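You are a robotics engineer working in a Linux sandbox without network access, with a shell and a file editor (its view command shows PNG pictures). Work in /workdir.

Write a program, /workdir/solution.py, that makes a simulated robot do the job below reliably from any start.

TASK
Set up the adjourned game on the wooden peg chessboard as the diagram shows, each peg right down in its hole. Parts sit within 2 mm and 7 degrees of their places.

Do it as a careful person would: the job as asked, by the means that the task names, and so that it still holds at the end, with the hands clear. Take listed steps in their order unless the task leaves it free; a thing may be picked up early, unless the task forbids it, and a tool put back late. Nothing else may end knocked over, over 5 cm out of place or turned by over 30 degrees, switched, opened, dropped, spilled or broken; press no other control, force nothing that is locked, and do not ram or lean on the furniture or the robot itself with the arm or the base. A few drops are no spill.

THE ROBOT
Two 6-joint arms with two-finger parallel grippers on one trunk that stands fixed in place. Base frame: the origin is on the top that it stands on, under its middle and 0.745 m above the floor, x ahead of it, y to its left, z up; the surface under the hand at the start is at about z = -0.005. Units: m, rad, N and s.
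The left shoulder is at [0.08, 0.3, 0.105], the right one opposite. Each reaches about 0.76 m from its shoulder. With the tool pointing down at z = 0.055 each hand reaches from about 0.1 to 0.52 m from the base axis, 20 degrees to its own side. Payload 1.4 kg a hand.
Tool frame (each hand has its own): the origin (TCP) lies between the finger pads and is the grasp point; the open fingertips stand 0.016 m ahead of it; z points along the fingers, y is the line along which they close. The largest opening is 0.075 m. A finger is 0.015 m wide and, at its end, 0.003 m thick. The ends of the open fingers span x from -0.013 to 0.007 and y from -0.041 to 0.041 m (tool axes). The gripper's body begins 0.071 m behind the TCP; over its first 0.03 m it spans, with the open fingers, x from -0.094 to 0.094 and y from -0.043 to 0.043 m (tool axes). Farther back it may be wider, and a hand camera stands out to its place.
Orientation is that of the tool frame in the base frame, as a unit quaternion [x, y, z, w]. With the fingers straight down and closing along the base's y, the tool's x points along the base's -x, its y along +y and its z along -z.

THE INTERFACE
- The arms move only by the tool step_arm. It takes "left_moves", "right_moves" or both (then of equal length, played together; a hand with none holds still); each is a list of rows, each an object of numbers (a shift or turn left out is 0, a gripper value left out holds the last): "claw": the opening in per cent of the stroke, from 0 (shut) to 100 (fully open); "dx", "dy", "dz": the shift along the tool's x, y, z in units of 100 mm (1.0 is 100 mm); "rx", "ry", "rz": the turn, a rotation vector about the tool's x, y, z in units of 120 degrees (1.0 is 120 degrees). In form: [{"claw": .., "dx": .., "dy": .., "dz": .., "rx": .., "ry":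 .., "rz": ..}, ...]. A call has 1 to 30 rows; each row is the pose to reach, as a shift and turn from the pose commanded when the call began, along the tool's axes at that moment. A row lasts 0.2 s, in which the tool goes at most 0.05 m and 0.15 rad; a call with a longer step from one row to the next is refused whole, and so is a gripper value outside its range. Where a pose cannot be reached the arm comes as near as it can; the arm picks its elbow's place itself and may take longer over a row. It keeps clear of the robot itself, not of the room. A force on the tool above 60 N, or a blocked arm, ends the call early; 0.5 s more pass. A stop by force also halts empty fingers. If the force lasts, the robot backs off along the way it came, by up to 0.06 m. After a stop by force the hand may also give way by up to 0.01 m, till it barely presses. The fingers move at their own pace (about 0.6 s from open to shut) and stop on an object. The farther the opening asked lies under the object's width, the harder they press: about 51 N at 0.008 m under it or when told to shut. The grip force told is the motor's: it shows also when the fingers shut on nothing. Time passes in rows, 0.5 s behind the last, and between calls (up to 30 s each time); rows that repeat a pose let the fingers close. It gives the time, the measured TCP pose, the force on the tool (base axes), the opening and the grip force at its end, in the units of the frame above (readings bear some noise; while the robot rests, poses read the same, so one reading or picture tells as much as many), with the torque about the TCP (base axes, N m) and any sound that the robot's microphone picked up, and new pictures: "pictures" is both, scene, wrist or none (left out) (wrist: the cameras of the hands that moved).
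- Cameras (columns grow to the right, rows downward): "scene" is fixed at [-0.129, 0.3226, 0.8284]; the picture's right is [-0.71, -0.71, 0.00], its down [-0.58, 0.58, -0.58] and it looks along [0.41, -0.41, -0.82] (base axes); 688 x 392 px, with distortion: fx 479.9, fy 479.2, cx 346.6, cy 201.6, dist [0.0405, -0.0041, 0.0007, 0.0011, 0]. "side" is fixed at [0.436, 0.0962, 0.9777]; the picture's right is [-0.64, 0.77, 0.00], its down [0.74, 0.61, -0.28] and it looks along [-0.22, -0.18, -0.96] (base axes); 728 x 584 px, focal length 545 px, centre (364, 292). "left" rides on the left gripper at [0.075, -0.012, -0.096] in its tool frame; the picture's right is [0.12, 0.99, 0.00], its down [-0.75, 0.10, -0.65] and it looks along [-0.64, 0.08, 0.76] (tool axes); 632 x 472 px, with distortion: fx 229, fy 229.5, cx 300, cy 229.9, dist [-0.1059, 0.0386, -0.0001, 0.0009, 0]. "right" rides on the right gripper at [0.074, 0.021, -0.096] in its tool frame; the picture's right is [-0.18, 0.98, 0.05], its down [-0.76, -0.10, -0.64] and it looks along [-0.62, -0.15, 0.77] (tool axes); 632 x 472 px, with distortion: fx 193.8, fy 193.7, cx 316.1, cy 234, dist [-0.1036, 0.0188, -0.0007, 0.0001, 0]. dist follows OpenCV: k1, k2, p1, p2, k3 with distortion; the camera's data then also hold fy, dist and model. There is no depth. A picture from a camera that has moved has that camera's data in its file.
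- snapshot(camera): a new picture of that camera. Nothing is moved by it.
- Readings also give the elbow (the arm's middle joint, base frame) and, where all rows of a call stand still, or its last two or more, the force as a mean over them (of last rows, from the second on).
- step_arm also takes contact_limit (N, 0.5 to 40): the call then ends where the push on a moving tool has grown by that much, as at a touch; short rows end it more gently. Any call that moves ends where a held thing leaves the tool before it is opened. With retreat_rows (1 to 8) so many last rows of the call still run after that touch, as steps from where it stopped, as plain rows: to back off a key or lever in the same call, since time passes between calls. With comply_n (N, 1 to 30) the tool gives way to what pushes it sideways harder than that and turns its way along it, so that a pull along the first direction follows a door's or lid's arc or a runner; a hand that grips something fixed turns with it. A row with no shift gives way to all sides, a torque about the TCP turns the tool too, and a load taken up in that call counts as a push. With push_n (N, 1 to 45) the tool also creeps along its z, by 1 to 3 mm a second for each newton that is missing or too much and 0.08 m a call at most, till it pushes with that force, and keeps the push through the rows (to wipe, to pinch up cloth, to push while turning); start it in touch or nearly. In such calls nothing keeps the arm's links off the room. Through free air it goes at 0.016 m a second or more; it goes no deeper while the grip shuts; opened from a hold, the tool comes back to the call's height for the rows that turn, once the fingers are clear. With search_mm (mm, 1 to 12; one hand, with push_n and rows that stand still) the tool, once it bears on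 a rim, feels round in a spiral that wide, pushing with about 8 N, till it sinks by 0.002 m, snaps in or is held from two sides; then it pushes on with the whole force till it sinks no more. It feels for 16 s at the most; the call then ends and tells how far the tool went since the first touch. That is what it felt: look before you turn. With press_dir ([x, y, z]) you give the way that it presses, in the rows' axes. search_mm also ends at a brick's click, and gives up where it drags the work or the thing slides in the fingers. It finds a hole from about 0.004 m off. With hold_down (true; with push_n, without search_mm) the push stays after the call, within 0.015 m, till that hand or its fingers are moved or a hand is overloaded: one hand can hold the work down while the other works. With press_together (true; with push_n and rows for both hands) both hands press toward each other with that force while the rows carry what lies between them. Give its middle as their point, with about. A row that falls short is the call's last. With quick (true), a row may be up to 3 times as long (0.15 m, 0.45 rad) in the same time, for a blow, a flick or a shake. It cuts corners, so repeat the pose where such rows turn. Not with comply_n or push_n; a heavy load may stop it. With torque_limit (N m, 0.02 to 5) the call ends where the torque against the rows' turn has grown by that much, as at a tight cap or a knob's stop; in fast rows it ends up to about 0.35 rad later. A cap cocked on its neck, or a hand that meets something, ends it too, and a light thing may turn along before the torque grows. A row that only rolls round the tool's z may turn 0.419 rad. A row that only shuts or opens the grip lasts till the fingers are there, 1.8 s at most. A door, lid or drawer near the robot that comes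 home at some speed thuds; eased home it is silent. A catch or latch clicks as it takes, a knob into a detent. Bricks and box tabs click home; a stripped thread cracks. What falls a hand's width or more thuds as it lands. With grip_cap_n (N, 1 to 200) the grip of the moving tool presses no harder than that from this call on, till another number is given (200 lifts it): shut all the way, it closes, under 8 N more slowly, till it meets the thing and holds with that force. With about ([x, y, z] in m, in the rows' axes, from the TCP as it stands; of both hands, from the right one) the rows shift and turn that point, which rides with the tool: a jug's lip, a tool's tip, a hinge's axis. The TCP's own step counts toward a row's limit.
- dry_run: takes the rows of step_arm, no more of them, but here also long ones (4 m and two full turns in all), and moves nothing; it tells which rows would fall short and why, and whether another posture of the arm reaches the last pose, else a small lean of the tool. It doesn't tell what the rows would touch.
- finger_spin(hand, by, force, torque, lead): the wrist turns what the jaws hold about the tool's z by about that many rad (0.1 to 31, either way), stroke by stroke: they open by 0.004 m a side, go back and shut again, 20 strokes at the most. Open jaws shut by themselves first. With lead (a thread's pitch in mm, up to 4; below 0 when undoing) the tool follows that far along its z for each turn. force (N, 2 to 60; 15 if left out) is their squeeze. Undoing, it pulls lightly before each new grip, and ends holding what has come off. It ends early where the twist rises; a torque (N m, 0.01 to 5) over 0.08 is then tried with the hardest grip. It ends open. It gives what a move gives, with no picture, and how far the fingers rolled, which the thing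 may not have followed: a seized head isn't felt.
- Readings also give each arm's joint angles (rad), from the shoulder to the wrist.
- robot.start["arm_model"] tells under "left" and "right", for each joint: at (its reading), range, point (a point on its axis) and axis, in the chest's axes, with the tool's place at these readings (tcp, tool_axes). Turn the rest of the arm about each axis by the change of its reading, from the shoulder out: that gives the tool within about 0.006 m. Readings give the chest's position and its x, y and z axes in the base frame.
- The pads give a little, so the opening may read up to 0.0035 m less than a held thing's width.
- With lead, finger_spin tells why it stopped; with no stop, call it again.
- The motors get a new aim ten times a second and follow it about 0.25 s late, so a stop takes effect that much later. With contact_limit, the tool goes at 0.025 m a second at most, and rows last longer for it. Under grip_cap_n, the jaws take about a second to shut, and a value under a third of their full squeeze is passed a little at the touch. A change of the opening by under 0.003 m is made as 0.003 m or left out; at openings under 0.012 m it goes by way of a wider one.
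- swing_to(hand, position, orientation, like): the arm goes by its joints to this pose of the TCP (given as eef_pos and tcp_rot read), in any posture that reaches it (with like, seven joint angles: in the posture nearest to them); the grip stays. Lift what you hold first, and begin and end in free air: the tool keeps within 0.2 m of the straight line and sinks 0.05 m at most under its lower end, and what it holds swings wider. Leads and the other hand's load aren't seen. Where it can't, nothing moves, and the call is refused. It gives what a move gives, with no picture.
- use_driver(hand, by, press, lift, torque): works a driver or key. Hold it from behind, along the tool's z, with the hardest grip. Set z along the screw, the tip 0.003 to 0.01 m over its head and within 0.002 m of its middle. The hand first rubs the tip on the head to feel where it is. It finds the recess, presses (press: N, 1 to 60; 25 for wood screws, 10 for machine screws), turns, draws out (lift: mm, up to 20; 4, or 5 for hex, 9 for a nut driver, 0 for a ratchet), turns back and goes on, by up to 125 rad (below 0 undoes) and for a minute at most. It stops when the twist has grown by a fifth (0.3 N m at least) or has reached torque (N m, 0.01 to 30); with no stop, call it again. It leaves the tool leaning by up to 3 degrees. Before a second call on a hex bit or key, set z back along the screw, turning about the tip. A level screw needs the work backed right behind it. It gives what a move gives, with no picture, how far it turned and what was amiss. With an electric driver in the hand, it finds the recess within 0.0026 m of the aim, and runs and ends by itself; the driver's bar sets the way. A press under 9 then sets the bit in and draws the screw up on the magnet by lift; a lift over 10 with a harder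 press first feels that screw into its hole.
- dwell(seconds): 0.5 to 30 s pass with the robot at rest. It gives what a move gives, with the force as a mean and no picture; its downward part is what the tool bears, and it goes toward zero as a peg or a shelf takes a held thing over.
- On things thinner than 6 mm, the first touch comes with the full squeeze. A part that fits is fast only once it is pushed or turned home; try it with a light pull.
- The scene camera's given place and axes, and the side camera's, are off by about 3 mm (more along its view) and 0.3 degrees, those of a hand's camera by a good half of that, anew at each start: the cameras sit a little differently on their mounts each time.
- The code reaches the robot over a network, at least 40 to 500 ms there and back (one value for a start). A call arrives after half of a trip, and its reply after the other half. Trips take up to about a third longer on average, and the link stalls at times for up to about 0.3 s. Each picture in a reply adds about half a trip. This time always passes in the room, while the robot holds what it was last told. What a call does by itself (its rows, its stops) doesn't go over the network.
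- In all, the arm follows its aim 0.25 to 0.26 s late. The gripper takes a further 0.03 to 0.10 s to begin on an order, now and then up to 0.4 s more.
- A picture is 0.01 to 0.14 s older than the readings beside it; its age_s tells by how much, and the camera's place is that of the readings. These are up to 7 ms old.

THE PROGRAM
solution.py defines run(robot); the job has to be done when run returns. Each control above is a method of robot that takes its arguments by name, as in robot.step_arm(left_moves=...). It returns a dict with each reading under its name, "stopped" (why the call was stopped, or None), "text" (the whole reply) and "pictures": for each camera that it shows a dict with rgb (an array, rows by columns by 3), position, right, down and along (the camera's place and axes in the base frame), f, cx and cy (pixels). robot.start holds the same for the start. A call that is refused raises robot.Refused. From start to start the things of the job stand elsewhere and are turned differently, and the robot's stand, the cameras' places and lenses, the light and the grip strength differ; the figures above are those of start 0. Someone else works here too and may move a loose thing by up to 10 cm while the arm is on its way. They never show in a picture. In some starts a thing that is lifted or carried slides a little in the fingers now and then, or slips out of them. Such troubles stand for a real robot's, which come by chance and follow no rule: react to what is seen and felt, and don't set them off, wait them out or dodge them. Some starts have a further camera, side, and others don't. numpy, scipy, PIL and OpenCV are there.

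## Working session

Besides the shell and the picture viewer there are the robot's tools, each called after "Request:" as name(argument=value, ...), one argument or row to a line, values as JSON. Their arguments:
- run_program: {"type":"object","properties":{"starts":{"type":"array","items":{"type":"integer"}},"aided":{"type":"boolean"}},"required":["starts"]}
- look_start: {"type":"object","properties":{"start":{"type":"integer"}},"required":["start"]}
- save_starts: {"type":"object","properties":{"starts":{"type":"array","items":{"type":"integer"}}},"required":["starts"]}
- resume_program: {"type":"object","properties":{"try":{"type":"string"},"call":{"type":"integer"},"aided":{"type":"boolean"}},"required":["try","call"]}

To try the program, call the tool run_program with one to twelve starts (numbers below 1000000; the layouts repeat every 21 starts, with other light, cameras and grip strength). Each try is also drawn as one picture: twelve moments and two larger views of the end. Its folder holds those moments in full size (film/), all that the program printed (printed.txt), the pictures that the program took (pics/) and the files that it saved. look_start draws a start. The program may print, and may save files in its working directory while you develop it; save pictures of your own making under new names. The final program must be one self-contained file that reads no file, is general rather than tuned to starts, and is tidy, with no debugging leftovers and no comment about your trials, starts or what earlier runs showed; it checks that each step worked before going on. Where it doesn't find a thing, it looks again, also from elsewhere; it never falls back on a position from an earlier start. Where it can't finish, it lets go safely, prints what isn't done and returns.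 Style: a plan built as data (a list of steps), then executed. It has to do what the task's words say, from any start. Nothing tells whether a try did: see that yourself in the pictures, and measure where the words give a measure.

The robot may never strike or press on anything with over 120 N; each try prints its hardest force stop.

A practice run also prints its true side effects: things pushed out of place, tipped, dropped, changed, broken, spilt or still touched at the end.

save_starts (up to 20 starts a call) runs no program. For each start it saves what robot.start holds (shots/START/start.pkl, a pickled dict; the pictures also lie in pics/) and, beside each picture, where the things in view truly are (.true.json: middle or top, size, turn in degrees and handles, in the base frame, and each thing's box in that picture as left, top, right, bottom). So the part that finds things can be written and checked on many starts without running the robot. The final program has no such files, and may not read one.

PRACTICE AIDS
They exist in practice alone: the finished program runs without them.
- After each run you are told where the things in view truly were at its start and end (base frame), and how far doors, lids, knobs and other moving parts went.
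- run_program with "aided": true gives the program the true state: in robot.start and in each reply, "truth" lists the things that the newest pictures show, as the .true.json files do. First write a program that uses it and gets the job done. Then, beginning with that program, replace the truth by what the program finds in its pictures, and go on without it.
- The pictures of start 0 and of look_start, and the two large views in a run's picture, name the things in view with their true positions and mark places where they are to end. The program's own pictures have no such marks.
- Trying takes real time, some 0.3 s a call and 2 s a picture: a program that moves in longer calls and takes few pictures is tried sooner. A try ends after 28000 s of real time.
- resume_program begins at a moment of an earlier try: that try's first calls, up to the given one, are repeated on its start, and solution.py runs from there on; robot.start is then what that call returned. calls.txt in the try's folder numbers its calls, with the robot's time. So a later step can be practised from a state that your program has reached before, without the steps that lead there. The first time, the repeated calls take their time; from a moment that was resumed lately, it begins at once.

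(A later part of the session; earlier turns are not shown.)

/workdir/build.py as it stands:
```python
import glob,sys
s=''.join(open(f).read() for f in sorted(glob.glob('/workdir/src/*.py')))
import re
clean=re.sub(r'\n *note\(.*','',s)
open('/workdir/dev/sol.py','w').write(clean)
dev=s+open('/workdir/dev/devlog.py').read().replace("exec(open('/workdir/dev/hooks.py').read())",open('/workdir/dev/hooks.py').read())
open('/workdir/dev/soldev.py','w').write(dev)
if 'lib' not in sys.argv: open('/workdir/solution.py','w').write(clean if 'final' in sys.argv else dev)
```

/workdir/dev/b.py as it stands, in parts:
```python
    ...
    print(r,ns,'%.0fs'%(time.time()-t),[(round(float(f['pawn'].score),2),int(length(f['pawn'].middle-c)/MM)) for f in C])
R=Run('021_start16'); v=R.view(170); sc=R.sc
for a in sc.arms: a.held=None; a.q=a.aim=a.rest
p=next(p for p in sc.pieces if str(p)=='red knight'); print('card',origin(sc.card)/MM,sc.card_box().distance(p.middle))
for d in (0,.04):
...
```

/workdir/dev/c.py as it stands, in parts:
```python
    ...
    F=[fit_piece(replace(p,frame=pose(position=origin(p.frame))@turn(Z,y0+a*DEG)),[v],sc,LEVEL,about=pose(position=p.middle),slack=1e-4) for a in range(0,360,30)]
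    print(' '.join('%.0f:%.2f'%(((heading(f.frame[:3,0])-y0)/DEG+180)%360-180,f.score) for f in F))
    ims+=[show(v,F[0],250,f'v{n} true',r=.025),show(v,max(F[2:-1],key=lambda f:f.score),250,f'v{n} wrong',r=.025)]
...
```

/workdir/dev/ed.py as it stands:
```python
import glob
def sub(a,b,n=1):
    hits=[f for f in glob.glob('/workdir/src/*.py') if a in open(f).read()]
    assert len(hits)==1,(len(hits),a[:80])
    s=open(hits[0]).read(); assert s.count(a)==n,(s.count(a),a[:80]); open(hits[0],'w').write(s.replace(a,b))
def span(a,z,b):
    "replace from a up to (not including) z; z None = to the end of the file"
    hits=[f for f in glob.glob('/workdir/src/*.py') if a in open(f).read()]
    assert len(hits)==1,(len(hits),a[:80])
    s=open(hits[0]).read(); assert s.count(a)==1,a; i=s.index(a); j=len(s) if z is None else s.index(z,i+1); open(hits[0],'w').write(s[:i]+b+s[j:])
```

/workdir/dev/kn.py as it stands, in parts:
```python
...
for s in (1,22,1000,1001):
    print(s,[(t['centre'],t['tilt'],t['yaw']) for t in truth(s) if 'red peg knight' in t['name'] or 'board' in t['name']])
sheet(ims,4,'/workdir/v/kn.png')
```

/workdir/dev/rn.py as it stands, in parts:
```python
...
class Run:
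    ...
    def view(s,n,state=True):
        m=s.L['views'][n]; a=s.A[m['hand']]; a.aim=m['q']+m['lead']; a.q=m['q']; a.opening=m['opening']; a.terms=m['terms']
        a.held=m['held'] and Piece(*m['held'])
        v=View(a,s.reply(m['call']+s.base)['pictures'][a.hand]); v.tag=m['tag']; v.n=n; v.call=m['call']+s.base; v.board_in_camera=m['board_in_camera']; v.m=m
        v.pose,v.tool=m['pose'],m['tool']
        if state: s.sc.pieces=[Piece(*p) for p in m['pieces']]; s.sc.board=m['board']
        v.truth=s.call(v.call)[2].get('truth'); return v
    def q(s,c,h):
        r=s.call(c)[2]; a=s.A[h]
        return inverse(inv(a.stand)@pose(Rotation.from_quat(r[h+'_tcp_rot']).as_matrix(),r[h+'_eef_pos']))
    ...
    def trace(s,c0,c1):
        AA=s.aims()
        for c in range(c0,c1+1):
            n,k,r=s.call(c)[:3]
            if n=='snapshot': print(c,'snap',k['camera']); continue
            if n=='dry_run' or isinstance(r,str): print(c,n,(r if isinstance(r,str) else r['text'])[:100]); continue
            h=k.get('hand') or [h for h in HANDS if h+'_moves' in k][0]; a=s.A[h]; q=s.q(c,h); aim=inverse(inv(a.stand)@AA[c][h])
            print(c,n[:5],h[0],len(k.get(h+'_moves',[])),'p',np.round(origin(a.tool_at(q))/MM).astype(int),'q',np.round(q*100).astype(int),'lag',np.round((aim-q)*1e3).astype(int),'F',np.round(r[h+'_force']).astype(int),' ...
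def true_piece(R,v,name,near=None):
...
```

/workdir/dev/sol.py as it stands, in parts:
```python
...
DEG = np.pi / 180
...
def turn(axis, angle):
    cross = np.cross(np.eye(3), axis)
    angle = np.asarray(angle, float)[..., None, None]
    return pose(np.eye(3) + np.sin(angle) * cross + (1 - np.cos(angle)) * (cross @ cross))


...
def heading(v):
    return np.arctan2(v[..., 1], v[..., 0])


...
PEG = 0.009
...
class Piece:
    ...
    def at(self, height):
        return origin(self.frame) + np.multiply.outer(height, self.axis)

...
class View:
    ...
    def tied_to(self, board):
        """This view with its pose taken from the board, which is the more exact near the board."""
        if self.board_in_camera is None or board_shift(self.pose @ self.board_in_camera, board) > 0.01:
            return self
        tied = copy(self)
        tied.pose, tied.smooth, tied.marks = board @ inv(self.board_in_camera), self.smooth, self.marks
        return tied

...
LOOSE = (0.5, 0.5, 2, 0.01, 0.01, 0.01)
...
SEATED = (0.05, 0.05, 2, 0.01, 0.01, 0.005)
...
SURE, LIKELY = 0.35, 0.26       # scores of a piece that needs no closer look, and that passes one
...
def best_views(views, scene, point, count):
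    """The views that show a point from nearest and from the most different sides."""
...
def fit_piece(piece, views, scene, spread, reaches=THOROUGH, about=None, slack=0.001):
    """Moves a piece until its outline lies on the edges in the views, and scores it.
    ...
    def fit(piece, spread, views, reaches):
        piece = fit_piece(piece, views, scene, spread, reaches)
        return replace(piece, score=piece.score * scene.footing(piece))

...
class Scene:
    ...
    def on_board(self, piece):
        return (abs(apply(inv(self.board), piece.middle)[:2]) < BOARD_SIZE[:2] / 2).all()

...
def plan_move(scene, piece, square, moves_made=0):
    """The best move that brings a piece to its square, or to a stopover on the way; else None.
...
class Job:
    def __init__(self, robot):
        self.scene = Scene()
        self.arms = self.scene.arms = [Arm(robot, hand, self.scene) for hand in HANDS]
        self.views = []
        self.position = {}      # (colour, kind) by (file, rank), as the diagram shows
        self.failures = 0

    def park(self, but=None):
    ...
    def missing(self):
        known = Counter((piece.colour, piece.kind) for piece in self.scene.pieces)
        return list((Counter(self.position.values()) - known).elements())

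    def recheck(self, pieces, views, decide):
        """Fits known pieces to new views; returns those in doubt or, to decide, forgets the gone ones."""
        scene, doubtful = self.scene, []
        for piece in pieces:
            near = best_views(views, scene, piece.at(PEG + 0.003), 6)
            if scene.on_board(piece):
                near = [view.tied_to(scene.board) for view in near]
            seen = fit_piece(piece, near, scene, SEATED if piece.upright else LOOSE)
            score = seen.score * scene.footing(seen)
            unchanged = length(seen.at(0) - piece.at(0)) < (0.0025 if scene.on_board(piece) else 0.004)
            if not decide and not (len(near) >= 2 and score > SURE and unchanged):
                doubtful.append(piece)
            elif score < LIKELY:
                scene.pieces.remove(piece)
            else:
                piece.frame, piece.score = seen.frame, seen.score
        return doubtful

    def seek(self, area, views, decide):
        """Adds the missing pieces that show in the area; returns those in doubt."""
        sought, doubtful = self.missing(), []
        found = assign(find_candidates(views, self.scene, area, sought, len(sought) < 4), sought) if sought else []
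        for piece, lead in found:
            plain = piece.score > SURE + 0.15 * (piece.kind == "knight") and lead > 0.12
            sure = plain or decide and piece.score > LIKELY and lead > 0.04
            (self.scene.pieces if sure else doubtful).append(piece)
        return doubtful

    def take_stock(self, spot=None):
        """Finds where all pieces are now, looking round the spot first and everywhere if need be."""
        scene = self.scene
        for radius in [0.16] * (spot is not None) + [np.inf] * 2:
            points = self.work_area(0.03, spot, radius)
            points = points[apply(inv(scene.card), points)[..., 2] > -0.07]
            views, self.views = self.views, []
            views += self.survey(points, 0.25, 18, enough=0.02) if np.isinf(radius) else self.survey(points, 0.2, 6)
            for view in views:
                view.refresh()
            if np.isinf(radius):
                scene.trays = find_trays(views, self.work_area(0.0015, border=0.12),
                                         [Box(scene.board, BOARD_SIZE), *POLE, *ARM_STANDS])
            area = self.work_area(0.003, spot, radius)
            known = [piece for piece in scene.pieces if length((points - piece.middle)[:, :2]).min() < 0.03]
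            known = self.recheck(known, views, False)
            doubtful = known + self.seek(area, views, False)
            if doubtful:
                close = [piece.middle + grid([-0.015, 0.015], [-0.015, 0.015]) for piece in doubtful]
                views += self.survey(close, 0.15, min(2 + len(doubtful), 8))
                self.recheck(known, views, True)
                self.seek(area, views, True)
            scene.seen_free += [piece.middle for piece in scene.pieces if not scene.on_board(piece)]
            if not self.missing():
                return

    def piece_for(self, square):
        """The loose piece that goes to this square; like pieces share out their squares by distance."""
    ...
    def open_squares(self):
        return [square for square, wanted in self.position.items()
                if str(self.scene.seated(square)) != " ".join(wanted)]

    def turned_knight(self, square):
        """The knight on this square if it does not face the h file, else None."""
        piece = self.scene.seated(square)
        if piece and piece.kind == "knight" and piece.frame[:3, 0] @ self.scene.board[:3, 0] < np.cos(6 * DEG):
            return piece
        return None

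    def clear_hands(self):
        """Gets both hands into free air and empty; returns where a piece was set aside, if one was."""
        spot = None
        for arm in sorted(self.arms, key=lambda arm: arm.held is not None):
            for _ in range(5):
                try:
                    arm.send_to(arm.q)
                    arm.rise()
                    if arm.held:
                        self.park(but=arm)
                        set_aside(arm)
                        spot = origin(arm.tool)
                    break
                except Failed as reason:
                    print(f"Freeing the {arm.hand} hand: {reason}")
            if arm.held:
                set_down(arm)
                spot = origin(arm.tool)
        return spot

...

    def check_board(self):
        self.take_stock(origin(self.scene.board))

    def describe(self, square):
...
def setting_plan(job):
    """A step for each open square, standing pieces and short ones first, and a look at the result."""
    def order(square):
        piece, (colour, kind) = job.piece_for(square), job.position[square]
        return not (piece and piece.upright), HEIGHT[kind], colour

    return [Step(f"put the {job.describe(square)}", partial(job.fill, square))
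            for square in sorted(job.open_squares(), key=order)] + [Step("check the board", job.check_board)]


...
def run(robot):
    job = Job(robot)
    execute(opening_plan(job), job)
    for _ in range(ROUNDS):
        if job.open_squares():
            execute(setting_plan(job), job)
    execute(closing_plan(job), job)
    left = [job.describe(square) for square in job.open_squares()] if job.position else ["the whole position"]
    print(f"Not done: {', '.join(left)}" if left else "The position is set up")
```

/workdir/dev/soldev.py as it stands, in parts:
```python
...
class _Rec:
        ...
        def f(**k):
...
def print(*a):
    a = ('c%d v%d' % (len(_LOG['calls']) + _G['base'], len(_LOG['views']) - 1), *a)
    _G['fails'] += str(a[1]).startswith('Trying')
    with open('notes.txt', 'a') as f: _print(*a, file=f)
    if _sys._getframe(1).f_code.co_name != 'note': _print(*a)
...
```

```bash
cd /workdir/dev; sed -n 84,94p ../runs/021_start16/notes.txt; cat > t.py <<'E'
from rn import *
R=Run('021_start16'); R.trace(529,548)
V=[R.view(n) for n in (75,76,82,83)]
cv2.imwrite('/workdir/v/a.png',np.vstack([np.hstack([v.rgb[...,::-1] for v in V[:2]]),np.hstack([v.rgb[...,::-1] for v in V[2:]])]).astype(np.uint8))
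v=R.view(74); sc=R.sc
p=[p for p in sc.pieces if str(p)=='red knight'][0]
sc.seen_free=[q.middle for q in sc.pieces if not sc.on_board(q)]
print(p.frame, heading(p.frame[:3,0])/DEG)
t=true_piece(R,R.view(75),'red peg knight'); print(t)
for flip in (0,180):
    p2=replace(p,frame=p.frame@turn(Z,flip*DEG)); sc.pieces=[q for q in sc.pieces if str(q)!='red knight']+[p2]
    m=plan_move(sc,p2,(5,5)); print(flip,m.cost,m.grip,m.pick.opening)
E
python t.py
```

```text
c528 v74   put cream knight score 0.51>0.55 d [-0.4 -0.6 -0. ]  yaw -1 err[-0.3 -0.4 -0.5] tilt 0/0
c528 v74 MOVE red knight f6 right cost 14.6 h37 slant-40 pad [-1. 10.] w19 open 33   at [ 539.6 -226.6   24.3]
c535 v75   pick red knight score 0.40>0.49 d [ 0.5 -0.4 -0.2]  yaw 179 err[ 1.8 -2.   0.1] tilt 1/0
c546 v75   grip [-2.  -1.9 -1.1] 0.0
c547 v75 Trying anew: the fingers missed the red knight
c569 v81   check red knight score 0.40>0.04 d [ 0.4  0.2 -3.3]  yaw 54 err[-27.8 -24.   13. ] tilt 1/97
c569 v81 found 
c578 v84   check red knight score 0.40>0.05 d [ 0.8  0.1 -5.6]  yaw 54 err[-27.4 -24.1  10.7] tilt 2/97
c578 v84 found rkn:0.29/1.00
c578 v84   LEFT red knight [ 568.8 -203.7    8.3] [ 0.6  0.8 -0.1]
c578 v84 MOVE cream bishop b3 left cost 0.0 h35 slant-10 pad [-1.  7.] w14 open 28   at [197.1 101.   26. ]
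529 step_ l 26 p [233 353 204] q [ 30 -29 174 149  -1  -1] lag [ 3 -7  5  8  6 10] F [1 1 2] w25 
530 swing l 0 p [233 353 204] q [ 30 -29 175 149   0  -1] lag [ 2 -5  4  7  4  9] F [1 1 1] w25 
531 step_ r 14 p [ 529 -236  108] q [  1  43 147  74  47  57] lag [  7  11  -4 -21   6   4] F [-2  0  0] w34 
532 swing r 0 p [ 530 -235  107] q [  1  43 148  73  47  57] lag [  6  10  -5 -15   5   4] F [-1  0 -1] w34 
533 dry_run every row is in reach
534 step_ r 2 p [ 535 -229   87] q [  2  45 153  64  47  58] lag [  4  11  10 -13   8   3] F [0 0 2] w34 
535 snap right
536 step_ r 2 p [ 534 -233   75] q [  1  46 157  60  46  55] lag [ -7  10   6 -11  -2  -4] F [0 1 0] w34 
537 step_ r 1 p [ 536 -236   70] q [  1  46 158  58  47  55] lag [-3 10  5 -5  9  9] F [1 0 0] w34 
538 step_ r 2 p [ 533 -231   79] q [  2  46 155  63  47  55] lag [  5 -18 -10   9   5   6] F [ 0  0 -1] w34 
539 step_ r 1 p [ 535 -229   80] q [  2  45 157  60  47  55] lag [  6 -11   5  -5   3  -4] F [ 0 -1  0] w34 
540 step_ r 2 p [ 535 -230   74] q [  2  45 158  58  46  55] lag [ 0 19  5 -7 -4  8] F [-1  0  1] w34 
541 step_ r 1 p [ 532 -232   79] q [  1  45 156  63  47  56] lag [ -7 -14 -10   2   6   5] F [0 1 0] w34 
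542 step_ r 1 p [ 536 -236   75] q [  1  45 158  59  47  55] lag [-3 13  2 -1 -6 -7] F [1 0 1] w34 
543 step_ r 1 p [ 533 -232   69] q [  1  46 159  57  47  55] lag [ 7 16  0 -7  5 -4] F [0 0 1] w34 
544 step_ r 3 p [ 534 -230   49] q [  2  48 164  50  46  55] lag [ 5 17  2 -6 -4 -2] F [1 0 0] w34 
545 step_ r 1 p [ 533 -233   42] q [  1  49 166  48  47  55] lag [-6 17  1 -9  9  8] F [0 0 0] w34 
546 step_ r 2 p [ 534 -234   41] q [  1  49 166  48  47  56] lag [-2 13  2 -8  6  3] F [1 1 0] w0 
547 step_ r 2 p [ 534 -234   41] q [  1  49 166  48  47  56] lag [-2 13  2 -8  6  3] F [0 0 1] w33 
548 swing l 0 p [233 353 204] q [ 30 -29 175 149  -1  -1] lag [-1 -1  1  0  2  1] F [ 0 -1  0] w25 
[[-0.7 -0.7 -0.   0.5]
 [ 0.7 -0.7 -0.  -0.2]
 [ 0.  -0.   1.   0. ]
 [ 0.   0.   0.   1. ]] 133.7300412550833
[(array([ 0.5, -0.2,  0. ]), {'name': 'red peg knight', 'centre': [0.529, -0.232, 0.022], 'size': [0.02, 0.02, 0.048], 'yaw': 85.0, 'tilt': 0, 'foot_top_z': [-0.002, 0.045], 'wyaw': np.float64(1.5050409456960556)})]
0 14.581647274756117 Grip(height=0.037, slant=-0.6981317007977318, pad=array([-0.,  0.,  0.]), cost=np.float64(2.7), swings=np.True_, width=0.019, spin=4.71238898038469, twist=0.0) 0.033
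180 9.08377257567217 Grip(height=0.037, slant=-0.6981317007977318, pad=array([-0.,  0.,  0.]), cost=np.float64(2.7), swings=np.True_, width=0.019, spin=1.5707963267948966, twist=0.0) 0.033
```

View /workdir/v/a.png

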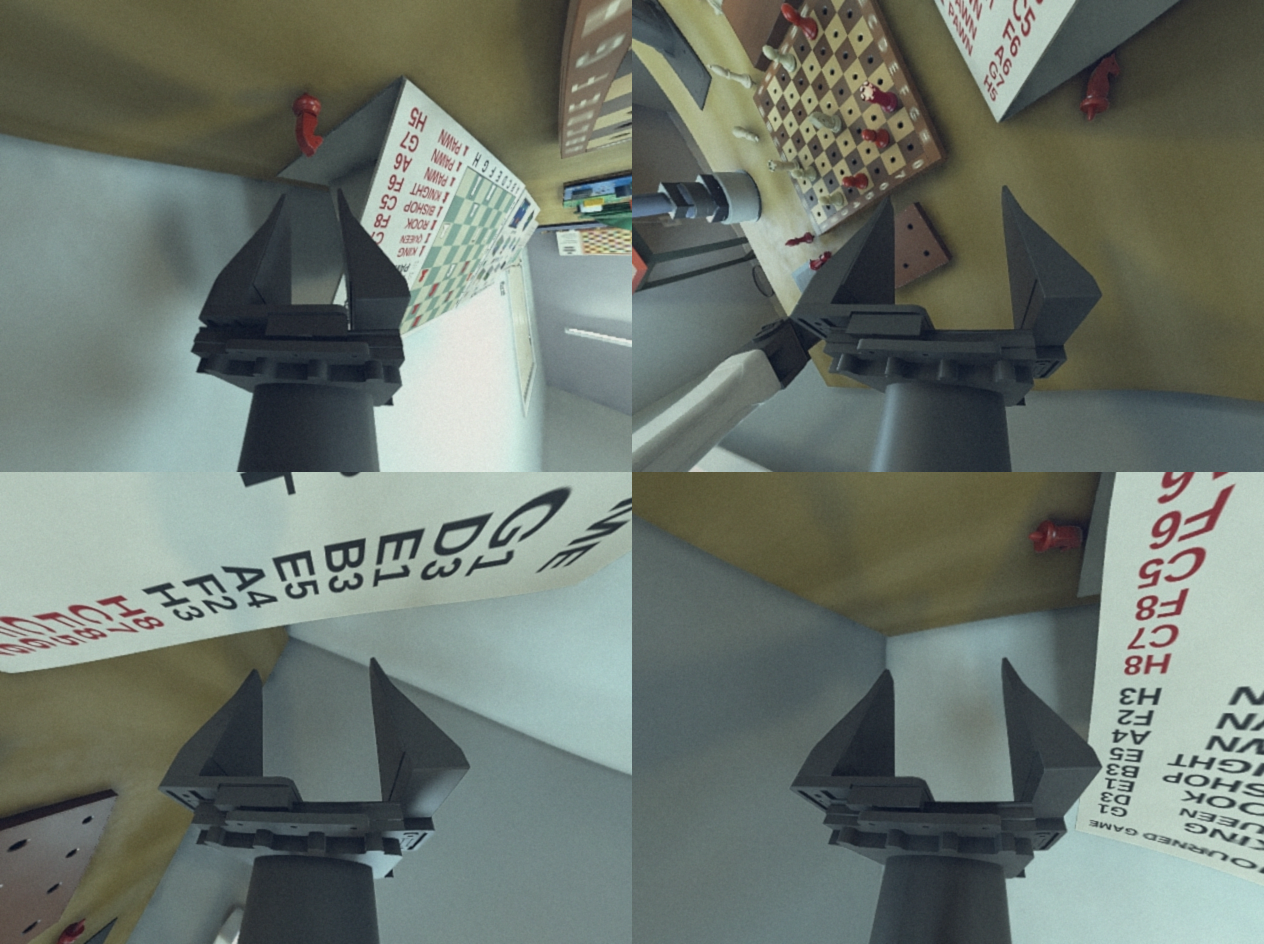

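```bash
cd /workdir/dev; cat > e5.py <<'E'
from ed import *
sub('''        self.failures = 0
''','''        self.lost = Counter()   # the pieces that the last search of the whole table did not find
        self.failures = 0
''')
sub('''            seen = fit_piece(piece, near, scene, SEATED if piece.upright else LOOSE)
''','''            fits = [fit_piece(replace(piece, frame=piece.frame @ turn(Z, roll * DEG)), near, scene,
                              SEATED if piece.upright else LOOSE)
                    for roll in range(0, 360, 90 if piece.kind == "knight" else 360)]
            seen = max(fits, key=lambda fit: fit.score + 0.04 * (fit is fits[0]))
''')
sub('''            plain = piece.score > SURE + 0.15 * (piece.kind == "knight") and lead > 0.12
''','''            plain = piece.score > SURE and lead > 0.12 and piece.kind != "knight"
''')
sub('''            if not self.missing():
                return

''','''            if not Counter(self.missing()) - self.lost:
                break
        self.lost = Counter(self.missing())

''')
sub('''    def check_board(self):
''','''    def check_board(self):
        self.lost.clear()
''')
sub('''    def clear_hands(self):
''','''    def unfinished(self):
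        return self.open_squares() + [square for square in self.position if self.turned_knight(square)
                                      and square not in self.open_squares()]

    def clear_hands(self):
''')
E
python e5.py; cd ..; python build.py lib; cd dev; cat > t.py <<'E'
from rn import *
import glob,os
for run in sorted(glob.glob('/workdir/runs/02[01]_start*')):
    try: R=Run(os.path.basename(run))
    except Exception as e: print(run,e); continue
    n=len(R.L['views']); V=[R.view(k) for k in range(n-6,n)]; V=[v for v in V if v.tag=='survey']; sc=R.sc
    if len(V)<4: continue
    for p in sc.pieces:
        if p.kind=='knight' and sc.on_board(p):
            near=[v.tied_to(sc.board) for v in best_views(V,sc,p.at(PEG+.003),6)]
            if not near: continue
            F=[fit_piece(replace(p,frame=p.frame@turn(Z,r*DEG)),near,sc,SEATED) for r in (0,90,180,270)]
            t=None
            for v in V: t=true_piece(R,v,f'{p.colour} peg knight',p.middle) or t
            rel=lambda a:(np.degrees(a-heading(sc.board[:3,0]))+180)%360-180
            print(run[-11:],p,len(near),'true %.0f'%rel(t[1]['wyaw']),[('%.0f:%.2f'%(rel(heading(f.frame[:3,0])),f.score)) for f in F])
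E
python t.py
```

```text
021_start10 cream knight 6 true 0 ['-4:0.51', '72:0.37', '-178:0.44', '-95:0.36']
021_start10 red knight 6 true 0 ['-2:0.63', '85:0.26', '179:0.51', '-79:0.35']
021_start12 cream knight 5 true 0 ['-1:0.68', '80:0.42', '-162:0.52', '-107:0.51']
021_start12 red knight 5 true 0 ['-4:0.62', '75:0.40', '176:0.45', '-74:0.45']
021_start13 cream knight 5 true 0 ['1:0.60', '87:0.45', '-166:0.48', '-80:0.43']
021_start13 red knight 4 true -1 ['6:0.56', '80:0.37', '-171:0.49', '-89:0.38']
021_start15 cream knight 4 true -1 ['2:0.78', '57:0.53', '179:0.53', '-102:0.50']
021_start15 red knight 4 true 179 ['-14:0.44', '92:0.51', '177:0.73', '-102:0.57']
021_start16 cream knight 6 true -1 ['-2:0.71', '111:0.54', '-168:0.59', '-58:0.55']
021_start18 cream knight 2 true -2 ['-7:0.54', '87:0.43', '166:0.51', '-103:0.35']
021_start18 red knight 3 true 1 ['4:0.45', '89:0.20', '-178:0.45', '-73:0.22']
021_start19 cream knight 3 true 0 ['-1:0.52', '74:0.23', '180:0.35', '-100:0.27']
021_start19 red knight 4 true 1 ['1:0.52', '66:0.29', '-179:0.31', '-103:0.27']
/021_start4 cream knight 5 true 1 ['-1:0.61', '94:0.38', '-171:0.44', '-89:0.41']
/021_start4 red knight 6 true -1 ['-6:0.48', '53:0.32', '178:0.33', '-109:0.33']
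```

```bash
cd /workdir/dev; cat > e6.py <<'E'
from ed import *
sub('np.cos(6 * DEG)','np.cos(9 * DEG)')
sub('''        return self.open_squares() + [square for square in self.position if self.turned_knight(square)
                                      and square not in self.open_squares()]
''','''        return [square for square in self.position if square in self.open_squares() or self.turned_knight(square)]
''')
sub('sorted(job.open_squares(), key=order)','sorted(job.unfinished(), key=order)')
sub('        if job.open_squares():','        if job.unfinished():')
sub('for square in job.open_squares()] if job.position','for square in job.unfinished()] if job.position')
E
python e6.py; cd ..; python build.py; cat dev/det.py; sed -n 1,200p dev/data.py
```

```text
import os; os.environ['OPENBLAS_NUM_THREADS']='1'
from data import *
import sys
from multiprocessing import Pool
cv2.setNumThreads(1)
def one(run):
    sc,V=getx(run); t=time.time(); out=[]; ims=[]
    for v in V: v.marks=mark_pieces(v,sc)
    C=find_candidates(V,sc,grid(np.arange(0.03,0.6,.003),sc.board[1,3]+np.arange(-.41,.39,.003)),SOUGHT); A=assign(C,SOUGHT)
    pickle.dump([(p.colour,p.kind,p.frame,p.score) for p,_ in A],open(f'/workdir/runs/{run}/pieces.pkl','wb'))
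    T=align(sc,truth(int(run.split('start')[1]))); E=[]
    for x in T:
        p,lead=min(A,key=lambda a:length(a[0].middle-x[2])); d=length(p.middle-x[2]); E.append(d*1e3); tl=np.degrees(np.arccos(p.axis[2]))
        if d>.01 or (p.colour,p.kind)!=x[:2] or abs(tl-x[3])>6 or lead<.1:
            out.append(f'   BAD {x[0]} {x[1]} {x[2]*1e3} tilt {x[3]} got {p} {tl:.0f} d {d*1e3:.0f} lead {lead:.2f}'); ims+=([show(v,p) for v in best_views(V,sc,p.middle,6)]+[np.zeros((150,150,3),'u1')]*6)[:6]
    extra=['%.2f'%max(p.score for p in f.values()) for f in C if not any(p is q for p in f.values() for q,_ in A)]
    return '\n'.join([f'{run[4:]} {time.time()-t:.0f}s n {len(A)} err {np.median(E):.1f}/{max(E):.1f} score {min(p.score for p,_ in A):.2f} lead {min(l for _,l in A):.2f} extra '+' '.join(extra)]+out),ims
if __name__=='__main__':
    runs=[r for r in RUNS if len(sys.argv)<2 or r.split('start')[1] in sys.argv[1:]]; I=[]
    for s,ims in Pool(2).imap(one,runs): print(s); I+=ims
    if I: sheet(I[:96],12,'../v/a.png')
"loads a logged run as View objects of the current code"
import pickle,copy,numpy as np,cv2,glob,time
from common import sheet,crop,truth
import sol as S
from sol import *
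np.set_printoptions(precision=1,suppress=True,linewidth=200)
class _R:
    Refused=KeyboardInterrupt
    def __init__(s,L): s.start=L['start']; s.c=iter(L['calls'])
    def __getattr__(s,n): return lambda **k: next(s.c)[2]
def loadrun(run):
    L=pickle.load(open(f'/workdir/runs/{run}/log.pkl','rb')); sc=Scene(); r=_R(L); sc.board=L['board']; sc.card=L['card']
    sc.arms=[Arm(r,h,sc) for h in HANDS]; A=dict(zip(HANDS,sc.arms)); V=[]
    for a in sc.arms: a.terms=L['terms'][a.hand]
    for m in L['views']:
        a=A[m['hand']]; a.aim=m['q']+m['lead']; a.q=m['q']; a.opening=m['opening']
        v=View(a,L['calls'][m['call']-1][2]['pictures'][a.hand]); v.tag=m['tag']; v.n=m['n']; v.call=m['call']; v.board_in_camera=m['board_in_camera']; v.then=m['pose']; V.append(v)
    for a in sc.arms: a.q=a.aim=REST
    sc.log=L
    return sc,V
def text(im,t,p=(4,14),s=.5): cv2.putText(im,str(t),p,0,s,(255,255,0),1,16); return im
def recal(sc,V,n=99):
    "redo all looks with the current code"
    sc.board=None; sc.anchored=False; L=sc.log
    for a in sc.arms: a.terms=a.terms*0; a.sightings=[]
    out=[]
    for v in V[:n]:
        a=v.arm; a.aim=v.q+v.lead; a.opening=v.opening
        class R: snapshot=staticmethod(lambda camera:L['calls'][v.call-1][2])
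        a.robot=R; sc.anchored=v.tag not in('search','board'); w=a.look(); w.tag,w.n,w.call=v.tag,v.n,v.call; out.append(w)
    for w in out: w.refresh()
    for a in sc.arms: a.q=a.aim=REST
    return out
RUNS=[f'015_start{s}' for s in (0,2,3,7,9,10,13,14,17,18)]+[f'014_start{s}' for s in (1,5,6,8)]
def get(run):
    import os
    f=f'/workdir/runs/{run}/recal.pkl'
    sc,V=loadrun(run)
    if run.startswith('014'):
        if not os.path.exists(f):
            W=recal(sc,V); pickle.dump((sc.board,[a.terms for a in sc.arms],[w.board_in_camera for w in W]),open(f,'wb'))
        sc.board,T,B=pickle.load(open(f,'rb'))
        for a,t in zip(sc.arms,T): a.terms=t
        for v,b in zip(V,B): v.board_in_camera=b; v.refresh()
    return sc,V
def getx(run):
    "with trays and the true pieces"
    import os
    sc,V=get(run); f=f'/workdir/runs/{run}/trays.pkl'
    if not os.path.exists(f):
        G=grid(np.arange(0.04,0.6,.0015),sc.board[1,3]+np.arange(-.43,.50,.0015))
        pickle.dump([(b.frame,b.size) for b in find_trays(V,G,[Box(sc.board,BOARD_SIZE)]+POLE+ARM_STANDS)],open(f,'wb'))
    sc.site=origin(sc.board)
    for a in sc.arms: a.choose_rest(); a.q=a.aim=a.rest
    sc.trays=[Box(b[0],FOAM_SIZE if b[1][0]<.14 else RACK_SIZE) for b in pickle.load(open(f,'rb'))]
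    return sc,V
def align(sc,T):
    "true things in the program's world: (colour,kind,centre,tilt,yaw)"
    b=[t for t in T if 'chessboard' in t['name']][0]; B=shift(*b['centre'][:2],b['centre'][2]+.011)@turn(Z,b['yaw']*DEG)
    k=np.round((heading(sc.board[:3,0])-b['yaw']*DEG)/(np.pi/2)); W=sc.board@turn(Z,-k*np.pi/2)@inv(B)
    return [(t['name'].split()[0],t['name'].split()[2],apply(W,t['centre']),t['tilt'],t['yaw']) for t in T if ' peg ' in t['name'] and 'board' not in t['name']]
def show(v,p,px=150,label=None,r=.04):
    L=inv(v.pose); c=v.lens.pixels(apply(L,p.middle)); r=r*v.lens.focal[0]/apply(L,p.middle)[2]; k=px/2/r
    im=cv2.resize(crop(v.rgb,c,r,k),(px,px)).copy()
    for u in (v.lens.pixels(apply(L@p.frame,outline(p,v)[0]))-c+r)*k: cv2.circle(im,tuple(np.round(u*16).astype(int)),4,(0,255,0),-1,16,4)
    return text(im,label or f'{v.n} {p.kind[:4]} {p.score:.2f}',s=.4)
SOUGHT=[(c,k) for c in COLOURS for k in ('pawn','pawn')+KINDS]
POS={('abcdefgh'.index(s[1]),int(s[2])-1):(c,dict(K='king',Q='queen',R='rook',B='bishop',N='knight',P='pawn')[s[0]]) for c,l in(('cream','Kg1 Qd3 Re1 Bb3 Ne5 Pa4 Pf2 Ph3'),('red','Kh8 Qc7 Rf8 Bc5 Nf6 Pa6 Pg7 Ph5')) for s in l.split()}
def getp(run):
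    sc,V=getx(run); sc.pieces=[Piece(*p) for p in pickle.load(open(f'/workdir/runs/{run}/pieces.pkl','rb'))]; sc.seen_free=[p.middle for p in sc.pieces]; return sc,V
```

```bash
cd /workdir; grep -n "unfinished\|self.lost" solution.py; sed -i 's/,SOUGHT); A=assign/,SOUGHT,False); A=assign/' dev/det.py; python -c "import ast;ast.parse(open('solution.py').read())"; df -h /workdir | tail -1
```

```text
1924:        self.lost = Counter()   # the pieces that the last search of the whole table did not find
2067:            if not Counter(self.missing()) - self.lost:
2069:        self.lost = Counter(self.missing())
2092:    def unfinished(self):
2145:        self.lost.clear()
2175:            for square in sorted(job.unfinished(), key=order)] + [Step("check the board", job.check_board)]
2200:        if job.unfinished():
2203:    left = [job.describe(square) for square in job.unfinished()] if job.position else ["the whole position"]
/dev/vda        252G  5.6G   76G   7% /
```

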